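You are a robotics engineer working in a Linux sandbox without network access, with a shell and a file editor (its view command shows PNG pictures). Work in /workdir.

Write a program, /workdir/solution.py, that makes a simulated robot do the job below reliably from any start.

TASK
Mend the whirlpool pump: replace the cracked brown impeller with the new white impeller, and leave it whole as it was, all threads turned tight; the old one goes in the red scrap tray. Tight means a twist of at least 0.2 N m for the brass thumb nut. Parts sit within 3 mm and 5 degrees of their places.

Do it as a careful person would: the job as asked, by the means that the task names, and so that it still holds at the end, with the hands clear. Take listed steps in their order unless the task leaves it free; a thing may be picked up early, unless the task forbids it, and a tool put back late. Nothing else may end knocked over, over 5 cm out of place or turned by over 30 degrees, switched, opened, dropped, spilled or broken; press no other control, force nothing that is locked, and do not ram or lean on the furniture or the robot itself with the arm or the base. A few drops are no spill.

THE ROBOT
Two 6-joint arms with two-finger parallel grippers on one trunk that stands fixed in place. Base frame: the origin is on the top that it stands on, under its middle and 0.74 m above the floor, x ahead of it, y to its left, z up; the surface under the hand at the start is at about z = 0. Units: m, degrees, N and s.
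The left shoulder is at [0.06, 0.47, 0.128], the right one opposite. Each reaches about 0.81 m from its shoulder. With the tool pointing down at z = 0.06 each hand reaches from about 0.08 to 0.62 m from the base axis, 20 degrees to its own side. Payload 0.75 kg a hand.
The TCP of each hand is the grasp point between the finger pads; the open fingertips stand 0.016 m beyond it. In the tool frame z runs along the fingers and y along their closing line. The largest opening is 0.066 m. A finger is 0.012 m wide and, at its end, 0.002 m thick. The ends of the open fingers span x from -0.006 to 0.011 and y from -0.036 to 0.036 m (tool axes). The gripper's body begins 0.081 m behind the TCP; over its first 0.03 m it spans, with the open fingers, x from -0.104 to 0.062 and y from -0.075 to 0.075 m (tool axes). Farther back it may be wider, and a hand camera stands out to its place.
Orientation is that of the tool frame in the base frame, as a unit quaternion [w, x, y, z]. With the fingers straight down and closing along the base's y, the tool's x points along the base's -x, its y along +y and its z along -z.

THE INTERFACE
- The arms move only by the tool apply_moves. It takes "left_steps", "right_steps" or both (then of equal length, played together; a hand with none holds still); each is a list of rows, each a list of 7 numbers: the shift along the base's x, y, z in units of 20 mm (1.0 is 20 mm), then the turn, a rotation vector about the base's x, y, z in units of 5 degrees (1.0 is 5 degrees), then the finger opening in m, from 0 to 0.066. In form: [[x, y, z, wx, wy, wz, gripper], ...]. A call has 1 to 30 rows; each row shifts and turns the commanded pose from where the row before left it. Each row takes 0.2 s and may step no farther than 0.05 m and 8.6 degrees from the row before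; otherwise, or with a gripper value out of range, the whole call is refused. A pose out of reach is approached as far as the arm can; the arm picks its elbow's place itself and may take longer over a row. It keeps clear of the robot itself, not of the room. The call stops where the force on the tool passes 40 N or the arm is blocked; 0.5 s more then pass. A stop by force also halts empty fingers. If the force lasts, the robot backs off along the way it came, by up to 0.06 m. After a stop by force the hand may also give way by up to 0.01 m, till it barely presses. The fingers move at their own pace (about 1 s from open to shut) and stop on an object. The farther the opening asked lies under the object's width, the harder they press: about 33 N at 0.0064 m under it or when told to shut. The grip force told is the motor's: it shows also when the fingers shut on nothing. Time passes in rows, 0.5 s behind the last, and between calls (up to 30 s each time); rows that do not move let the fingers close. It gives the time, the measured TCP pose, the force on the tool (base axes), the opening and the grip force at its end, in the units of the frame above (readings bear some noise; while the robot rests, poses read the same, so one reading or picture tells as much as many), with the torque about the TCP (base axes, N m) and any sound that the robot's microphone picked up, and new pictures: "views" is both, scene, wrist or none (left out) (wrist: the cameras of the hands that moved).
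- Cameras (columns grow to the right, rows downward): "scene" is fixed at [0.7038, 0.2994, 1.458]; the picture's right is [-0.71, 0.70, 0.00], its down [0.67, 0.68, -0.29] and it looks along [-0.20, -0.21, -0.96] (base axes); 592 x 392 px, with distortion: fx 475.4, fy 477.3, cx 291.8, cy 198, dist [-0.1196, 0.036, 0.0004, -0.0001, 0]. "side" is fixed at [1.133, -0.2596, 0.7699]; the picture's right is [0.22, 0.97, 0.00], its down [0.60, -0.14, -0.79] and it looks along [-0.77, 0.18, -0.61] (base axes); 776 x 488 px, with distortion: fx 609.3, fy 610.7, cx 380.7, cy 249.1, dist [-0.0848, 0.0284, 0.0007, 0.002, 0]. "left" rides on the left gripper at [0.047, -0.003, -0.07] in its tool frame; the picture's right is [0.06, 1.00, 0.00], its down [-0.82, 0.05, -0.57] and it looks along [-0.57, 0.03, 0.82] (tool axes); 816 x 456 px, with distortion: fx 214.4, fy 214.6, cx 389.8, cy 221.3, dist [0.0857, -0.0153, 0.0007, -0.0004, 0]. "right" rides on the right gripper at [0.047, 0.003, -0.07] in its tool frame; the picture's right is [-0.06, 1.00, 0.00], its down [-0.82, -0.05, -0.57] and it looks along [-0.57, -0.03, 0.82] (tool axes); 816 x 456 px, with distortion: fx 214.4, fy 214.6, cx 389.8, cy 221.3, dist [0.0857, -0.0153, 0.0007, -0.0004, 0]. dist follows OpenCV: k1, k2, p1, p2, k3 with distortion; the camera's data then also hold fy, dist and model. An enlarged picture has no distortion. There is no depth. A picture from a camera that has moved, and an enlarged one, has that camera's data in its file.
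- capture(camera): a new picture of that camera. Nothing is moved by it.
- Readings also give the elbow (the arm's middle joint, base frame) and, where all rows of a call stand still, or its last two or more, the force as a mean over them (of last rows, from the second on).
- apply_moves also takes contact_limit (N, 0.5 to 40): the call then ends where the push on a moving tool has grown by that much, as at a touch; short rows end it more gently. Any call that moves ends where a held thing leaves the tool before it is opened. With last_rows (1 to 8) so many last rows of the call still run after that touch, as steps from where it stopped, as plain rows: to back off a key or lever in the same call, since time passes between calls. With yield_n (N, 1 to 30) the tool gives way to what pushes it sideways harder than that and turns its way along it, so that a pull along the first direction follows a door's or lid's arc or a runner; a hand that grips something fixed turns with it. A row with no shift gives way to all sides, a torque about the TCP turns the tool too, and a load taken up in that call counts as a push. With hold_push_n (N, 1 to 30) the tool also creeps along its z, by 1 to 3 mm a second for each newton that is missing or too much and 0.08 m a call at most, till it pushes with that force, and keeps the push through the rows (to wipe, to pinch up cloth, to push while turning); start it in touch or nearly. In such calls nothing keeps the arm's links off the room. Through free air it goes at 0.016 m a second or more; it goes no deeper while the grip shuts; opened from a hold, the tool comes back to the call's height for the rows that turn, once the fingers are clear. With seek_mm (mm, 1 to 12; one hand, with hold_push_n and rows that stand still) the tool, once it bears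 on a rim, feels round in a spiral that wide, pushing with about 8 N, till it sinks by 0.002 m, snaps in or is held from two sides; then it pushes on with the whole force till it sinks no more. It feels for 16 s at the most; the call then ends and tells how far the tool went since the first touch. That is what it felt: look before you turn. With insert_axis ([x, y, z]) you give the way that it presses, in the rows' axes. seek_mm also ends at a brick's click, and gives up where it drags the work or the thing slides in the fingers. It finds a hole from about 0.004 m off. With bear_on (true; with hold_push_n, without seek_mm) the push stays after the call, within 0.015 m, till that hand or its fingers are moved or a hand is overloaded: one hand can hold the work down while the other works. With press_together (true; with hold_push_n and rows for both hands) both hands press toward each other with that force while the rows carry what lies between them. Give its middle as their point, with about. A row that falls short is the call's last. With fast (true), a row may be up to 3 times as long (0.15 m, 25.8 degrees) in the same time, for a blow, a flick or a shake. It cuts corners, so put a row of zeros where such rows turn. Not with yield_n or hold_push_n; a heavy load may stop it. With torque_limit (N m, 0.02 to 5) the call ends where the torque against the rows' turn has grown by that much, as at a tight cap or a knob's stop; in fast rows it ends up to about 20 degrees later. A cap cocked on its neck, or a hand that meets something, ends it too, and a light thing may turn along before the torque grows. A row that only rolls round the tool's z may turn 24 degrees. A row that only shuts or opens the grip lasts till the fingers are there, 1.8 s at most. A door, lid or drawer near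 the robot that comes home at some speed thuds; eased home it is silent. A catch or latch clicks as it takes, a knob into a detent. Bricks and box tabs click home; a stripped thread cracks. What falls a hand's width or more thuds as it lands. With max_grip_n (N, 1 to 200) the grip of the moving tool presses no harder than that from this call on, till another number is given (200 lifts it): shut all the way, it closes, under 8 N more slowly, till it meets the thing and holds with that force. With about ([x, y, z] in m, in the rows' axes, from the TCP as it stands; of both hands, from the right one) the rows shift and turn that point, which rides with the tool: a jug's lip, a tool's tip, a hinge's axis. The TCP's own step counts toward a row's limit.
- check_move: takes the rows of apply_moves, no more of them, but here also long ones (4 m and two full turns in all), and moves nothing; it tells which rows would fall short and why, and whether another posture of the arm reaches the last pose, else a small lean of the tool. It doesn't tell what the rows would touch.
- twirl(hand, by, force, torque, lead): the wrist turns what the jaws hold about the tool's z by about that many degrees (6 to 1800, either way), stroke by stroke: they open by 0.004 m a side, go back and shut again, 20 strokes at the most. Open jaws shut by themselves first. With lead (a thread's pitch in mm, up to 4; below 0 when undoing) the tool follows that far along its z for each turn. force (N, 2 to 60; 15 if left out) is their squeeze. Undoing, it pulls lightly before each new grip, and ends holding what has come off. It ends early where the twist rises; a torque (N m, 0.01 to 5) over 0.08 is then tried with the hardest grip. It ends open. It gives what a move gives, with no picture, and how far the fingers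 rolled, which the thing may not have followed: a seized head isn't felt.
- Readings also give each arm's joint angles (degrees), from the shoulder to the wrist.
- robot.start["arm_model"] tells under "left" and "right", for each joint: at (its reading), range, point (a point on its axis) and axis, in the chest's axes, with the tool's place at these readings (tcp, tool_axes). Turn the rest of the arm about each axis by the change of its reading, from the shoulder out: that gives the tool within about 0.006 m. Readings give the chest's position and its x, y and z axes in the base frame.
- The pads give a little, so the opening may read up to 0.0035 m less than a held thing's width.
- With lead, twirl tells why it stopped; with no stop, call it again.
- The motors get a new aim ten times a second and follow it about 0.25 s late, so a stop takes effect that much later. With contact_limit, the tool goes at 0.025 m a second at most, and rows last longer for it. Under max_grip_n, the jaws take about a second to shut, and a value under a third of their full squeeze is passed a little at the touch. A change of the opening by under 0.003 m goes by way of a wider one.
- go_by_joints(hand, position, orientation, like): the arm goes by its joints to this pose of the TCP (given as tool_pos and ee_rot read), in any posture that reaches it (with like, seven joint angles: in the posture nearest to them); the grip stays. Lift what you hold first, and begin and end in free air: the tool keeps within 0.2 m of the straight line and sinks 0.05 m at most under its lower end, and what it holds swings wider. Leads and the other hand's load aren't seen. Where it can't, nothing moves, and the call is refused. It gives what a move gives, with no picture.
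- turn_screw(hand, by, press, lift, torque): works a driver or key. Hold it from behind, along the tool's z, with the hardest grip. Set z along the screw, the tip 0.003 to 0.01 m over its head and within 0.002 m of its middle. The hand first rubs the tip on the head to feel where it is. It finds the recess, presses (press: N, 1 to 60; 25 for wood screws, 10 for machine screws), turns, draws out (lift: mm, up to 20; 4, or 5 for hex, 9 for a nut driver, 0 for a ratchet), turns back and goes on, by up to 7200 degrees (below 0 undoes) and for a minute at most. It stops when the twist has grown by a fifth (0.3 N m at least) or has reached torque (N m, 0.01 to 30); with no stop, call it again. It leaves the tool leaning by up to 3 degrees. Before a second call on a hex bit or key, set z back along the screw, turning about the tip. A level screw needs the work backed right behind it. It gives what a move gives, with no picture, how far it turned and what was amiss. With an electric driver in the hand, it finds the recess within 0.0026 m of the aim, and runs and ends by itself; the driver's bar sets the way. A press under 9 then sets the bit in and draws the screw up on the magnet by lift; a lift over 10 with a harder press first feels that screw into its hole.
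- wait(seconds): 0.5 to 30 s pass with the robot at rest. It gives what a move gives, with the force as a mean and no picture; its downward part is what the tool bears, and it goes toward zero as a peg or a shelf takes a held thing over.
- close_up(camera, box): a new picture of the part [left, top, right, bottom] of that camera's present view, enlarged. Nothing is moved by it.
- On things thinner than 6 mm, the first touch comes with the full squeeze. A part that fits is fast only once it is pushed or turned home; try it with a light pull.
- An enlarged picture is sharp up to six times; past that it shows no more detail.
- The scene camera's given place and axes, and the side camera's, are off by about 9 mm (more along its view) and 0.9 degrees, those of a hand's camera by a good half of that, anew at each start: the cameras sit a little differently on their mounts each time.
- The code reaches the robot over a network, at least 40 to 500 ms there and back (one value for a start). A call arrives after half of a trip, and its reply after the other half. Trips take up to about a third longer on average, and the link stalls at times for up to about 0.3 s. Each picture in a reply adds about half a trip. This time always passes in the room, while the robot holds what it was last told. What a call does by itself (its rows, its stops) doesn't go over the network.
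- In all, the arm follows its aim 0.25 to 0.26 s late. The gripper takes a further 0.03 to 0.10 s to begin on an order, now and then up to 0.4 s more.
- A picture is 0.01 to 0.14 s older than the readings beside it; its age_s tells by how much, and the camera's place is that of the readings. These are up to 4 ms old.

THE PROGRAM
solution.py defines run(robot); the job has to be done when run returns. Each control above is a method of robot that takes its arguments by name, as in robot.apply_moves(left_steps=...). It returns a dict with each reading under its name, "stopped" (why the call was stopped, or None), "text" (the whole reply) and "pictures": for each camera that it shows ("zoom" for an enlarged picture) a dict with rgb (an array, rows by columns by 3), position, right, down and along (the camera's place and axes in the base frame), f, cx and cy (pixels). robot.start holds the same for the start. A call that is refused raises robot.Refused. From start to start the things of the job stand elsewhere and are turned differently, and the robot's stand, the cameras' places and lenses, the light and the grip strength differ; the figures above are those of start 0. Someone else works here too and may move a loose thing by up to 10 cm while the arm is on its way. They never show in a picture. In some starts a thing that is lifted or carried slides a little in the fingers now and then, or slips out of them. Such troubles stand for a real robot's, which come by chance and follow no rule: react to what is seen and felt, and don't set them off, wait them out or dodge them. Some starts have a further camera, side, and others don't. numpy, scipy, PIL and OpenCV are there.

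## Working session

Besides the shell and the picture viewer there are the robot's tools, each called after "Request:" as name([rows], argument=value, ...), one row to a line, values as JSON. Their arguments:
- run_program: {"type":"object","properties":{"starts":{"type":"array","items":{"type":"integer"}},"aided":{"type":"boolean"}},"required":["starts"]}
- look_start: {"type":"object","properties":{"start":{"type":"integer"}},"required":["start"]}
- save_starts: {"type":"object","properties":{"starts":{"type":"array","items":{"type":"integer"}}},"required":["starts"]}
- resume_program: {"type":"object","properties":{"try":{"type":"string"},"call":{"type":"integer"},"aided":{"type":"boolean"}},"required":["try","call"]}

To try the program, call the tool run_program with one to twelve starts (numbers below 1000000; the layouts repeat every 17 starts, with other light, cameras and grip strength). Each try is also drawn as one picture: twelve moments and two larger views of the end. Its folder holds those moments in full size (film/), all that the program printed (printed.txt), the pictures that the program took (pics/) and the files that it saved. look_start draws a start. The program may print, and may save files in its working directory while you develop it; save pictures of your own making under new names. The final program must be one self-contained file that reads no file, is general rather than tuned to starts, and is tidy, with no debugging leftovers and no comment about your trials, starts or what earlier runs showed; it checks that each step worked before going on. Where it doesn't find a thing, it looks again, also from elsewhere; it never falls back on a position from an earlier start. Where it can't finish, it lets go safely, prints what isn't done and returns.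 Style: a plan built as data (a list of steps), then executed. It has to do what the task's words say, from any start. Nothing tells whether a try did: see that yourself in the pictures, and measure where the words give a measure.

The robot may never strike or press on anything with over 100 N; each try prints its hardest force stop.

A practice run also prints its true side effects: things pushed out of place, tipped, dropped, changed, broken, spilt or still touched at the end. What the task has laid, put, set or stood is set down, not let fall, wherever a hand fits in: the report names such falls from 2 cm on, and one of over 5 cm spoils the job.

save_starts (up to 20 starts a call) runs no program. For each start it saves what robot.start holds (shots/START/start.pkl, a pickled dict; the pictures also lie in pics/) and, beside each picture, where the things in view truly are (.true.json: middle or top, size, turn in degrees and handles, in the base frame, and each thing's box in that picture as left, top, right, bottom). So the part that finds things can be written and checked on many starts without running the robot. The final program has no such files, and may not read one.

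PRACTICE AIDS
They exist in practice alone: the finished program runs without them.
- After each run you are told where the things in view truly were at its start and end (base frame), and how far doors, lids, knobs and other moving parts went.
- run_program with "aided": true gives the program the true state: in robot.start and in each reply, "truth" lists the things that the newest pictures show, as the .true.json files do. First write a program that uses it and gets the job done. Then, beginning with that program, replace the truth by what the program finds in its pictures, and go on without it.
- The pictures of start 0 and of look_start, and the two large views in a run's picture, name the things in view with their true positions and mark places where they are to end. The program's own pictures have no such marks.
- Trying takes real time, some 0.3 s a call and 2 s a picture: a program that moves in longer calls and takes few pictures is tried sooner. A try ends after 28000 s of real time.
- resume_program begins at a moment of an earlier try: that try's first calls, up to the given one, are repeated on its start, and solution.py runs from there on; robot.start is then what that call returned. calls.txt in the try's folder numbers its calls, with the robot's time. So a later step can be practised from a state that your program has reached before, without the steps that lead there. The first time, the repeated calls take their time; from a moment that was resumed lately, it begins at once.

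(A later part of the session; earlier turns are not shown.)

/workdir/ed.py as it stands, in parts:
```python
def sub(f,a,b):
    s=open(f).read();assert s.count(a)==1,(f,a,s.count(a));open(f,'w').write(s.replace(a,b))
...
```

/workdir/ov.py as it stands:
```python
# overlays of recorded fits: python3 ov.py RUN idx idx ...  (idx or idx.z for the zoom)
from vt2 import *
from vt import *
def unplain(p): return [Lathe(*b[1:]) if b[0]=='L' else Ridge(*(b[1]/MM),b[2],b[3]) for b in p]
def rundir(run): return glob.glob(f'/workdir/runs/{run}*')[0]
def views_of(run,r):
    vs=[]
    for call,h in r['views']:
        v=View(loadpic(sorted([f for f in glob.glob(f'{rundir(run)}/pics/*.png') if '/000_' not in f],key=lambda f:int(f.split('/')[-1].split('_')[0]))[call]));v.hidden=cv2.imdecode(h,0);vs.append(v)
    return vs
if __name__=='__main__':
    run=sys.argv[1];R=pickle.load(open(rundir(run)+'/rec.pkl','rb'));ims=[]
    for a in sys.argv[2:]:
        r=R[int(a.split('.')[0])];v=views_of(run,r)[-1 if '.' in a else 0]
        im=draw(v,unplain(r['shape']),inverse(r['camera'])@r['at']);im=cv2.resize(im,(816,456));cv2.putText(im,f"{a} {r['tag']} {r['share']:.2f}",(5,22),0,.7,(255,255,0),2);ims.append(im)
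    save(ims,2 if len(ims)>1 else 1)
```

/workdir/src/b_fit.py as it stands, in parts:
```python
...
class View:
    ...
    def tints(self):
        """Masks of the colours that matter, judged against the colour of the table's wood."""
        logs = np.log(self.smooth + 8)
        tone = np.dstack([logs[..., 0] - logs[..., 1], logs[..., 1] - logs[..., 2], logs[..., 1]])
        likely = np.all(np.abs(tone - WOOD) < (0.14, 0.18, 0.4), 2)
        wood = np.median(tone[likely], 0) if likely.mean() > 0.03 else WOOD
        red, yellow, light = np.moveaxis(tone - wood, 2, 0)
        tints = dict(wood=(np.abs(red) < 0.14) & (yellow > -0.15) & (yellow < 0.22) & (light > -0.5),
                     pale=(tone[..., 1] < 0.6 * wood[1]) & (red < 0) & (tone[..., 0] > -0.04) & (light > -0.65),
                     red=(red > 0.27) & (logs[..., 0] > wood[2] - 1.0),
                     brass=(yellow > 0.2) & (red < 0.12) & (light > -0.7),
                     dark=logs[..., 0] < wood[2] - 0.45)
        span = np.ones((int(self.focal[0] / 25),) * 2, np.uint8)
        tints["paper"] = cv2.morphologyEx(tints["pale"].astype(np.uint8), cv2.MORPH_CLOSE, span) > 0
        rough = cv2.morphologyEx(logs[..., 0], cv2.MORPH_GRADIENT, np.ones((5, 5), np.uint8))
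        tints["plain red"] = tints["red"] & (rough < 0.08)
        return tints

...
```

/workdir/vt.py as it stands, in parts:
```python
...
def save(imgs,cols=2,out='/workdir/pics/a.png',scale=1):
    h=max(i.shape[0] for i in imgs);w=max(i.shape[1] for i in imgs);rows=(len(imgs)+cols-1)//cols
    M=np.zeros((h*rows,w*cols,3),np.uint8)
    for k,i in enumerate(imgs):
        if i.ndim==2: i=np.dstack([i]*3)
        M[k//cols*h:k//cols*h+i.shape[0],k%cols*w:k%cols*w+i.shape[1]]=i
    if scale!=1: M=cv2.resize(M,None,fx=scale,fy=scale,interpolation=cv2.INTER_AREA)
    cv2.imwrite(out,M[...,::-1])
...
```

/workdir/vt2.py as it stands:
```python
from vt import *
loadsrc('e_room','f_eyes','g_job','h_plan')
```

```bash
cd /workdir && ls runs/021_start5/ && sed -n '296,302p' runs/021_start5/calls.txt | cut -c1-400; awk '$1>=266 && $1<=299' runs/021_start5/log.txt | cut -c1-170; awk '$1>=22 && $1<=30' runs/021_start5/log.txt | cut -c1-170;  awk '$1>=22 && $1<=40' runs/021_start0/log.txt | cut -c1-170; ls runs; grep -n "twirl" -r exp/*.py | head
```

```text
calls.txt
film
film.png
log.txt
pics
printed.txt
rec.pkl
solution.py
296 661.9 s close_up
297 663.5 s apply_moves
298 665.1 s apply_moves
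299 666.1 s apply_moves
300 667.2 s apply_moves
301 668.3 s apply_moves
302 669.3 s apply_moves
 266  596.0   >l 1 p[440.8 23.3 181.6] y-16 l15 lag[0.7 1.0 -14.7] [ 1.1  1.2 -0.2] w37.6 F[7.1, -7.6, -1.3] T0.01 
 266  596.0   = recentre 0.007061
 267  599.6   >l 6 p[439.4 24.4 185.6] y-83 l15 lag[-0.7 2.1 -10.7] [ 0.9  2.1 -0.3] w26.8 F[-14.0, 14.8, -15.0] T0.04 
 268  601.8   >l 6 p[441.3 23.8 180.8] y-16 l15 lag[1.2 1.5 -15.5] [ 1.1  1.3 -0.3] w37.9 F[17.5, -19.6, 6.2] T0.06 
 269  605.1   >l 6 p[439.6 24.6 184.2] y-83 l16 lag[-0.5 2.3 -12.1] [0.8 2.1 0.3] w26.7 F[1.7, -1.6, -3.5] T0.09 
 270  607.4   >l 6 p[440.3 24.0 182.1] y-16 l15 lag[0.2 1.7 -14.2] [ 1.   1.3 -0.1] w37.8 F[-2.5, 2.4, -6.4] T0.02 
 271  610.4   >l 6 p[439.6 24.9 185.7] y-83 l16 lag[-0.5 2.6 -10.6] [0.7 2.2 0.4] w26.8 F[-14.6, 15.4, -13.9] T0.08 
 272  612.6   >l 6 p[441.1 24.0 180.8] y-16 l15 lag[1.0 1.7 -15.5] [ 1.1  1.1 -0.3] w37.6 F[14.8, -15.6, 3.5] T0.01 
 273  615.9   >l 6 p[439.4 24.8 185.6] y-83 l15 lag[-0.7 2.5 -10.7] [ 1.   2.3 -0.1] w26.9 F[-13.5, 15.6, -14.8] T0.04 
 274  618.1   >l 6 p[441.0 23.6 181.3] y-16 l15 lag[0.9 1.3 -15.0] [ 1.1  1.2 -0.2] w38.1 F[8.5, -9.7, 0.6] T0.01 
 275  621.6   >l 6 p[439.7 23.8 183.4] y-83 l15 lag[-0.4 1.5 -12.9] [1.1 2.2 0.2] w26.7 F[9.1, -10.0, 0.6] T0.08 
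 276  623.9   >l 6 p[440.9 23.7 181.0] y-16 l15 lag[0.8 1.4 -15.3] [ 1.1  1.2 -0.3] w37.7 F[18.0, -19.5, 6.2] T-0.01 
 277  623.9   TRUTH moto 379 65 81 y124 t0 | nut 442 19 160 y-158 t0
 278  623.9   #48 nut 0.88 [442.9 21.7 143.8] y-33.3 ax(-0.6,0.3)
 279  626.4   >l 1 p[440.7 23.8 181.3] y-16 l15 lag[0.4 1.6 -14.7] [ 1.   1.2 -0.2] w37.7 F[16.4, -17.9, 4.9] T-0.05 
 279  626.4   = recentre 0.006307
 279  626.4   DRAW_TIGHT
 280  628.0    >l 3 p[440.5 23.7 181.7] y-35 l18 lag[0.2 1.5 -14.3] [0.8 1.5 0.3] w26.6 F[-3.5, 4.0, -3.7] T0.08 
 281  629.0    >l 1 p[440.4 23.7 181.7] y-37 l18 lag[0.1 1.5 -14.3] [0.8 1.6 0.5] w26.5 F[-5.6, 5.8, -5.9] T0.02 
 282  630.0    >l 1 p[440.4 23.7 181.8] y-39 l18 lag[0.1 1.5 -14.2] [0.9 1.5 0.3] w26.5 F[-5.0, 5.6, -5.6] T0.06 
 283  631.0    >l 1 p[440.4 23.7 181.9] y-41 l18 lag[0.1 1.5 -14.1] [0.9 1.5 0.4] w26.4 F[0.5, -0.6, 0.0] T0.07 
 284  633.2    >l 4 p[441.0 23.8 181.6] y-16 l15 lag[0.7 1.6 -14.4] [ 0.9  1.3 -0.3] w38.5 F[17.7, -17.5, 5.3] T0.02 
 284  633.2   = draw_tight -0.01442
 285  636.5   >l 6 p[439.4 25.1 185.3] y-83 l16 lag[-0.9 2.9 -10.7] [0.7 2.2 0.4] w26.9 F[-11.5, 12.2, -11.7] T0.09 
 286  638.9   >l 6 p[441.1 23.5 181.4] y-16 l16 lag[0.8 1.3 -14.6] [ 1.1  0.9 -0. ] w38.1 F[6.8, -7.0, -0.8] T-0.02 
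 287  642.4   >l 6 p[439.2 24.4 186.3] y-82 l16 lag[-1.1 2.2 -9.7] [0.7 2.5 0.7] w27.0 F[-9.2, 10.7, -8.7] T0.17 
 288  644.5   >l 6 p[441.6 23.5 180.3] y-16 l15 lag[1.3 1.3 -15.7] [ 1.   1.2 -0.3] w38.0 F[15.0, -17.6, 5.2] T-0.01 
 289  647.8   >l 6 p[439.0 24.4 186.7] y-83 l16 lag[-1.3 2.2 -9.3] [ 0.9  1.9 -0.1] w26.9 F[-15.5, 16.8, -12.7] T0.03 
 290  650.0   >l 6 p[441.1 23.5 181.2] y-16 l15 lag[0.8 1.3 -14.8] [ 1.1  1.2 -0.2] w38.1 F[-1.8, 2.9, -6.7] T0.02 
 291  653.3   >l 6 p[439.4 28.6 183.7] y-83 l15 lag[-0.9 6.4 -12.3] [1.6 2.7 0. ] w26.8 F[-7.2, 9.8, 0.2] T0.00 
 292  655.6   >l 6 p[441.7 23.7 181.9] y-16 l16 lag[1.4 1.5 -14.1] [ 1.1  1.  -0. ] w37.8 F[12.0, -13.7, 3.0] T0.02 
 293  658.8   >l 6 p[439.0 24.6 189.2] y-83 l16 lag[-1.3 2.4 -6.8] [ 0.8  2.2 -0.1] w27.3 F[6.4, -5.7, 5.2] T0.06 
 294  661.1   >l 6 p[441.2 23.6 181.0] y-16 l15 lag[0.9 1.4 -15.0] [ 1.1  1.2 -0.2] w38.3 F[17.7, -20.0, 6.1] T0.01 
 295  661.1   TRUTH cove 380 65 167 y124 t0 | nut 315 21 160 y124 t0 | nut 442 19 160 y49 t0
 296  661.1   #49 nut 0.88 [442.6 21.2 143.6] y-33.3 ax(-0.6,0.3)
 297  663.5   >l 1 p[441.0 23.6 181.1] y-16 l15 lag[0.9 1.8 -14.6] [ 1.1  1.2 -0.1] w38.3 F[11.8, -12.1, 2.1] T-0.01 
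 297  663.5   = recentre 0.006124
 297  663.5   DRAW_TIGHT
 298  665.1    >l 3 p[440.4 23.3 179.6] y-33 l17 lag[0.3 1.5 -16.1] [0.6 2.1 2. ] w26.0 F[-0.6, -0.8, -2.1] T0.36 
 299  666.1    >l 1 p[440.4 23.3 179.7] y-35 l18 lag[0.3 1.5 -16.0] [0.5 2.2 2.3] w26.0 F[1.6, -2.9, -1.1] T0.41 
  22   66.4    #6 nut 0.83 [441.7 22.3 143.9] y-33.2 ax(-0.1,-0.2)
  22   66.4   LOOSEN
  23   70.4    >l 9 p[441.0 24.2 175.3] y-35 l20 lag[1.4 4.5 -5.8] [ 0.4  0.4 -0.5] w25.0 F[-3.2, 4.1, -1.1] T-0.06 
  24   72.6    >l 5 p[436.0 20.8 180.8] y-82 l18 lag[-3.6 1.1 -0.3] [-0.2  1.5  0.3] w38.1 F[-13.2, 12.8, -5.1] T0.15 
  25   75.8   >l 6 p[441.9 23.9 176.7] y-16 l18 lag[2.3 4.2 -4.4] [ 0.5  0.2 -0.1] w25.9 F[7.9, -7.7, 4.4] T-0.06 
  26   78.1   >l 6 p[435.5 19.4 179.3] y-80 l18 lag[-4.1 -0.3 -1.8] [-0.6  1.9  1.8] w38.1 F[-5.1, 1.9, 0.1] T0.35 
  27   81.6   >l 6 p[440.6 23.4 174.6] y-16 l18 lag[1.0 3.7 -6.5] [0.5 0.4 0.1] w24.9 F[11.8, -13.0, 8.9] T-0.05 
  28   83.8   >l 6 p[435.6 20.2 180.6] y-81 l18 lag[-4.0 0.5 -0.5] [-0.3  1.3  0.6] w37.7 F[-10.5, 10.4, -3.9] T0.10 
  29   87.3   >l 6 p[441.1 24.1 177.0] y-16 l18 lag[1.5 4.4 -4.1] [ 0.5  0.2 -0.3] w26.1 F[2.3, -1.5, 1.6] T-0.06 
  30   89.5   >l 6 p[436.3 20.3 180.3] y-82 l17 lag[-3.3 0.6 -0.8] [0.  1.4 0.2] w38.0 F[-12.4, 12.7, -5.1] T0.09 
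  23   76.7    #6 nut 0.79 [350.2 -16.7 141.7] y-42.4 ax(0.4,-0.0)
  23   76.7   LOOSEN
  24   82.8    >r 15 p[348.9 -20.6 165.7] y72 l6 lag[-2.4 -3.1 -12.3] [-1.1  2.2 -0.2] w21.8 F[-11.0, -17.4, -10.1] T-0.03 
  25   86.0    >r 10 p[350.6 -21.0 170.3] y-102 l-6 lag[-0.7 -3.5 -7.7] [-2.1  0.2  0.1] w37.8 F[-3.2, -6.6, -3.7] T0.02 
  26   91.2   >r 16 p[349.7 -18.6 171.3] y-143 l-6 lag[-1.6 -1.1 -6.7] [-2.   0.5 -0.2] w23.3 F[6.2, 9.7, 2.2] T-0.05 
  27   95.6   >r 16 p[350.6 -21.4 169.4] y-102 l-6 lag[-0.7 -3.9 -8.6] [-2.1  0.2  0.4] w38.4 F[-6.1, -9.7, -5.5] T0.04 
  28   95.6   TRUTH moto 295 32 81 y118 t0 | cove 295 32 167 y118 t0 | nut 226 -4 160 y118 t0 | nut 352 -20 161 y111 t0 | nut 284 109 160 y118 t0 | impe 295 32 155 y118 t
  29   95.6   #7 nut 0.79 [349.1 -20.2 141.7] y-42.4 ax(-0.7,0.1)
  30   99.1   >r 1 p[349.7 -20.4 170.5] y-103 l-6 lag[0.0 -3.4 -10.5] [-2.1  0.1 -0.2] w38.4 F[-3.6, -6.5, -6.8] T0.06 
  30   99.1   = recentre 0.00693
  31  104.3   >r 16 p[349.1 -19.2 172.2] y-143 l-5 lag[-0.6 -2.2 -8.8] [-2.6  0.9 -0.5] w23.4 F[1.5, 3.0, -0.3] T-0.04 
  32  108.7   >r 16 p[349.8 -20.5 171.4] y-102 l-6 lag[0.1 -3.5 -9.6] [-2.2  0.3  0.2] w38.3 F[-6.3, -10.2, -6.4] T0.02 
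  33  108.7   TRUTH nut 352 -20 162 y74 t0
  34  108.7   #8 nut 0.75 [349.3 -20.0 140.8] y-42.4 ax(0.3,0.1)
  35  112.2   >r 1 p[349.2 -20.7 175.7] y-103 l-6 lag[0.1 -3.7 -8.3] [-2.3  0.2 -0.1] w38.3 F[-5.4, -8.9, -5.2] T0.03 
  35  112.2   = recentre 0.00601
  36  117.4   >r 16 p[349.2 -19.4 173.8] y-143 l-5 lag[0.1 -2.4 -10.2] [-2.6  1.1 -0.8] w23.6 F[-6.5, -9.7, -2.9] T-0.00 
  37  121.8   >r 16 p[349.0 -20.6 177.9] y-102 l-6 lag[-0.1 -3.6 -6.1] [-2.1  0.1  0.1] w37.5 F[-8.8, -13.4, -6.3] T-0.00 
  38  121.8   TRUTH impe 561 -96 16 y-178 t0 | nut 225 -4 160 y118 t0 | nut 352 -21 163 y37 t0
  39  121.8   #9 nut 0.77 [349.0 -21.0 143.1] y-42.4 ax(-0.7,0.0)
  40  124.9   >r 1 p[348.9 -19.7 179.1] y-103 l-6 lag[0.3 -1.9 -6.0] [-1.9  0.1 -0. ] w37.5 F[3.3, 5.1, 1.5] T-0.01 
  40  124.9   = recentre 0.008325
002_start0
003_start0
004_start0
005_start0
006_start0
007_start0
008_start0
009_start0
010_start0
011_start17
011_start18
011_start19
011_start20
011_start21
011_start22
011_start23
011_start24
011_start25
011_start26
011_start27
011_start28
012_start0
013_start0
014_start0
015_start0
016_start0
017_start12
017_start13
017_start14
017_start15
018_start0
018_start14
018_start5
018_start6
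019_start0
019_start14
019_start5
020_start0
020_start14
020_start5
020_start6
021_start0
021_start3
021_start5
021_start6
```

```bash
cd /workdir && export OMP_NUM_THREADS=1 && python3 ov.py 021_start3 22 23.z 25 26.z && cp pics/a.png pics/b.png && python3 ov.py 021_start6 22 23.z 24 25.z
```

```text
(no output)
```

View /workdir/pics/b.png

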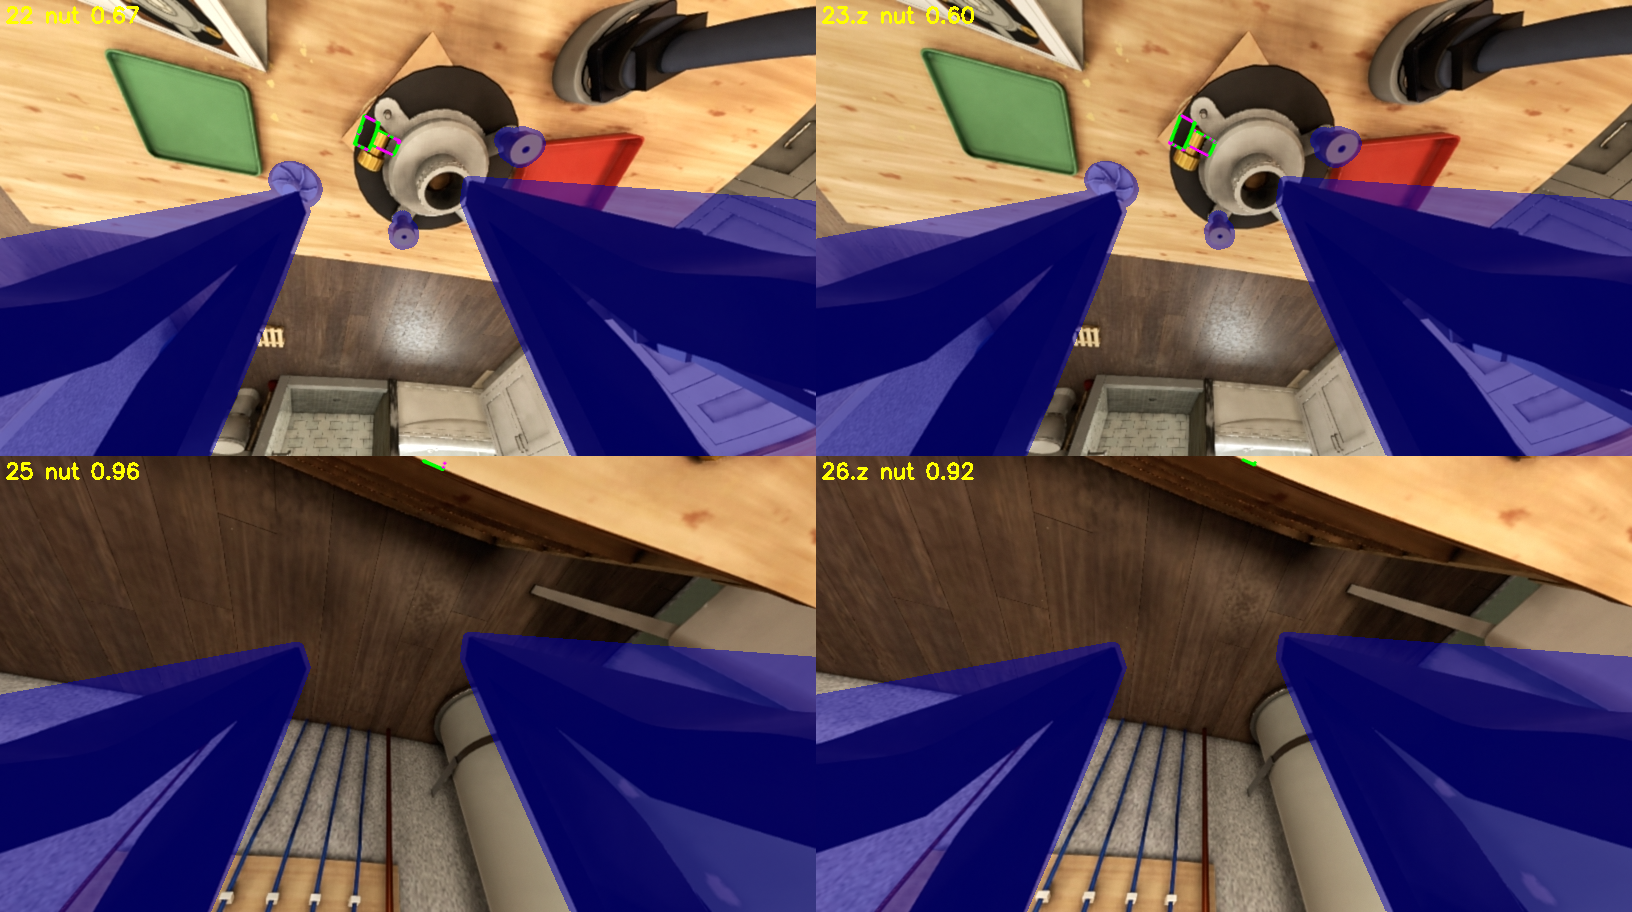

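View /workdir/pics/a.png

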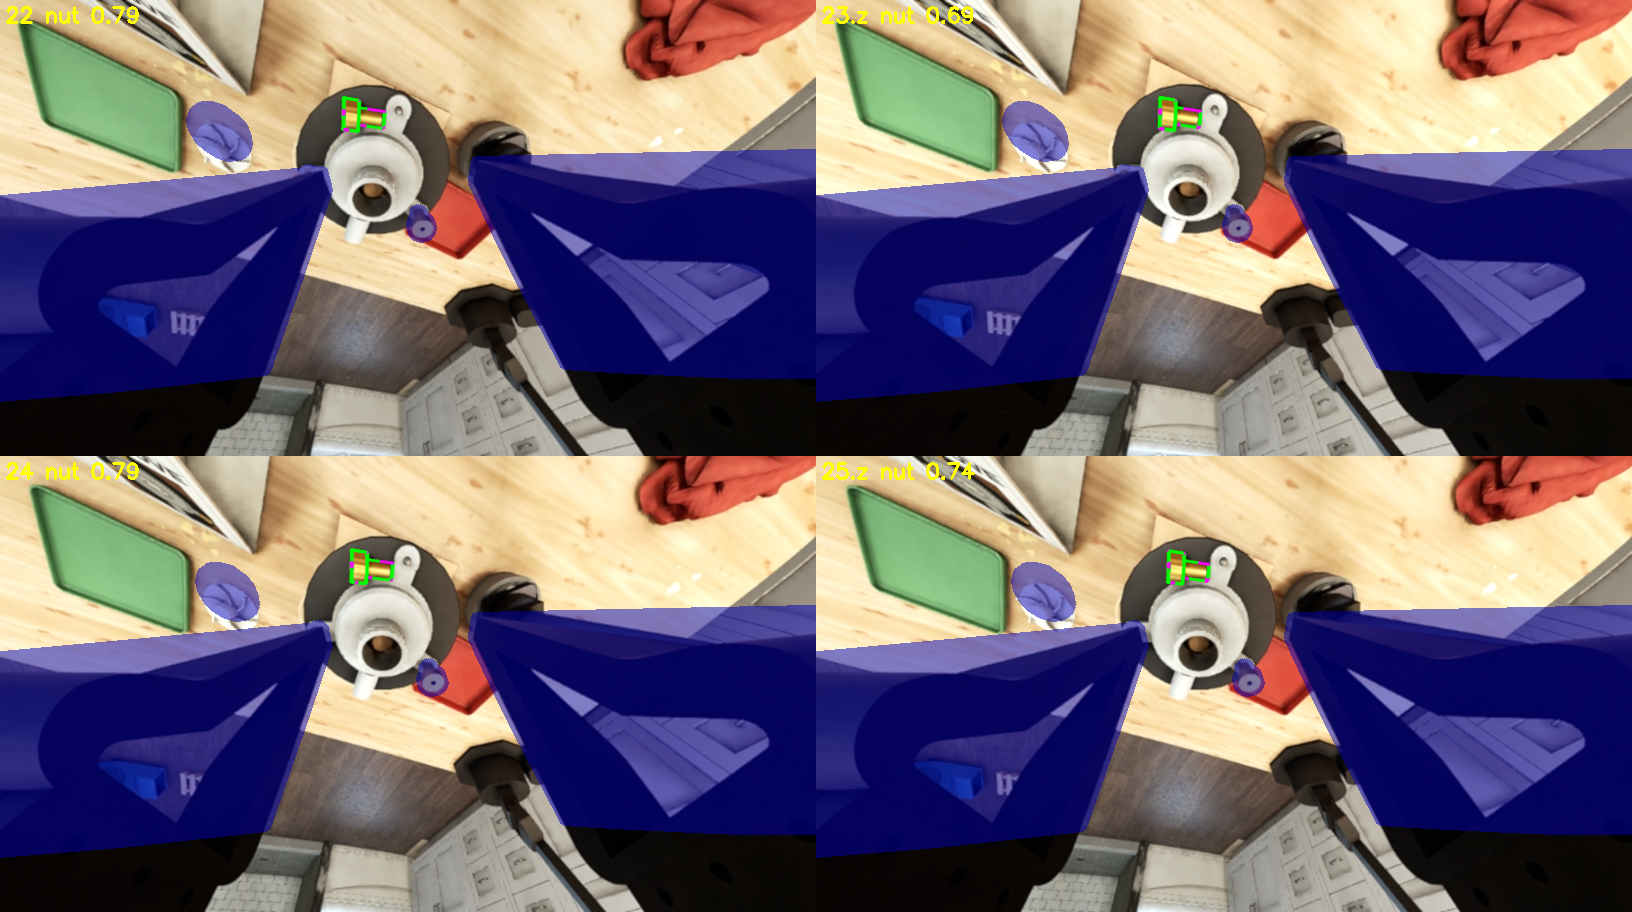

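```bash
cd /workdir && export OMP_NUM_THREADS=1 && cat vt2.py | head -30; cat > t23.py <<'EOF'
from ov import *
ims=[]
for run,i in (('021_start3',22),('021_start6',22),('021_start5',23),('021_start0',25),('020_start14',30),('020_start5',20)):
    R=pickle.load(open(rundir(run)+'/rec.pkl','rb'))
    v=views_of(run,R[i])[0];im=v.rgb.copy();m=v.tints['brass'];im[m]=(0,0,255);ims.append(np.hstack([v.rgb[:300,200:600],im[:300,200:600]]))
save(ims,2)
EOF
python3 t23.py; grep -h "slipped\|left the tool" runs/0{12,13,14,15,16,17,18,19,20}*/printed.txt | sort | uniq -c; grep -l "slipped\|left the tool" runs/*/printed.txt
```

```text
from vt import *
loadsrc('e_room','f_eyes','g_job','h_plan')
      2   the first nut slipped out of the fingers
      1 <run_path>.Trouble: the left arm was stopped: stopped in row 8 (left hand): the held thing left the tool; the commanded pose is now the measured one
      1 lift     l t 764.0 p [297.5  39.  227.4] lag [0. 0. 0.] [0. 0. 0.] w 0.0 F [-9.0, 16.8, -10.2] T [-0.27, 0.0, -0.02] stopped in row 4 (left hand): the held thing left the tool; the commanded pose is now the measured one
runs/012_start0/printed.txt
runs/015_start0/printed.txt
runs/018_start0/printed.txt
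runs/020_start6/printed.txt
runs/021_start0/printed.txt
```

View /workdir/pics/a.png

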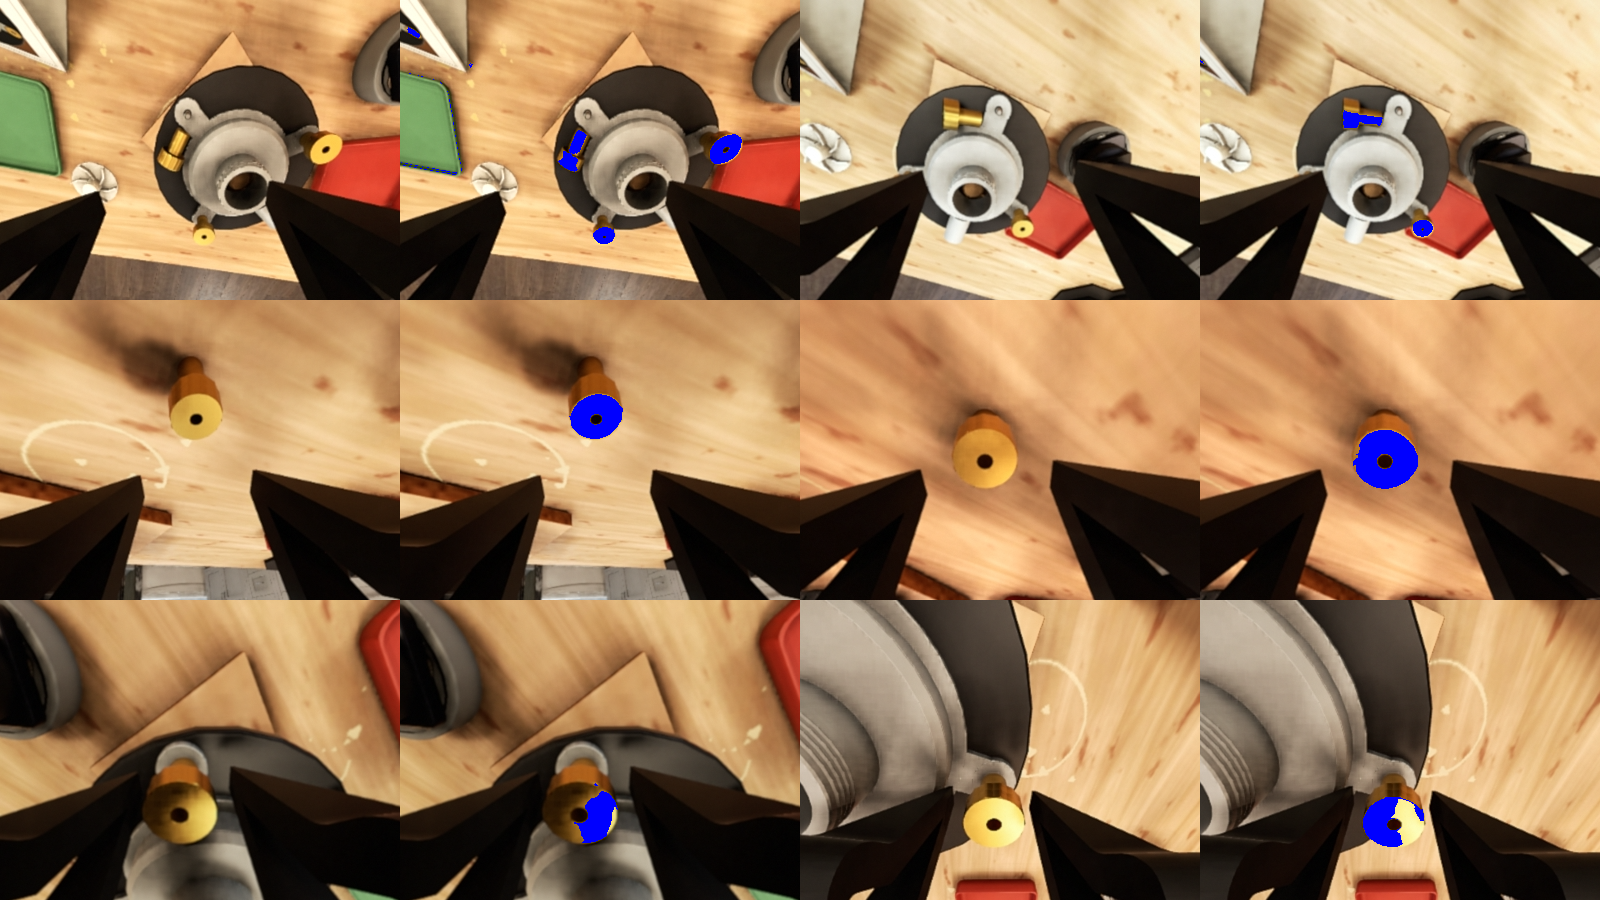

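```bash
cd /workdir && export OMP_NUM_THREADS=1 && cat > /tmp/e.py <<'EOF'
from ed import *
B,C,D,E,F,G=['src/'+f for f in 'b_fit.py c_shapes.py d_arm.py e_room.py f_eyes.py g_job.py'.split()]
sub(B,'brass=(yellow > 0.2) & (red < 0.12) & (light > -0.7)','brass=(yellow > 0.22) & (red < 0.4 * yellow) & (red > -0.25) & (light > -1.4)')
EOF
PYTHONPATH=. python3 /tmp/e.py; cat > t23.py <<'EOF'
from ov import *
ims=[]
for run,i in (('021_start3',22),('021_start6',22),('021_start5',23),('021_start0',1),('020_start14',1),('020_start5',1),('020_start6',1),('017_start12',1)):
    R=pickle.load(open(rundir(run)+'/rec.pkl','rb'))
    v=views_of(run,R[i if i>1 else 0])[0];im=v.rgb.copy();m=v.tints['brass'];im[m]=(0,0,255);ims.append(im[:260])
save(ims,2)
EOF
python3 t23.py
```

```text
(no output)
```

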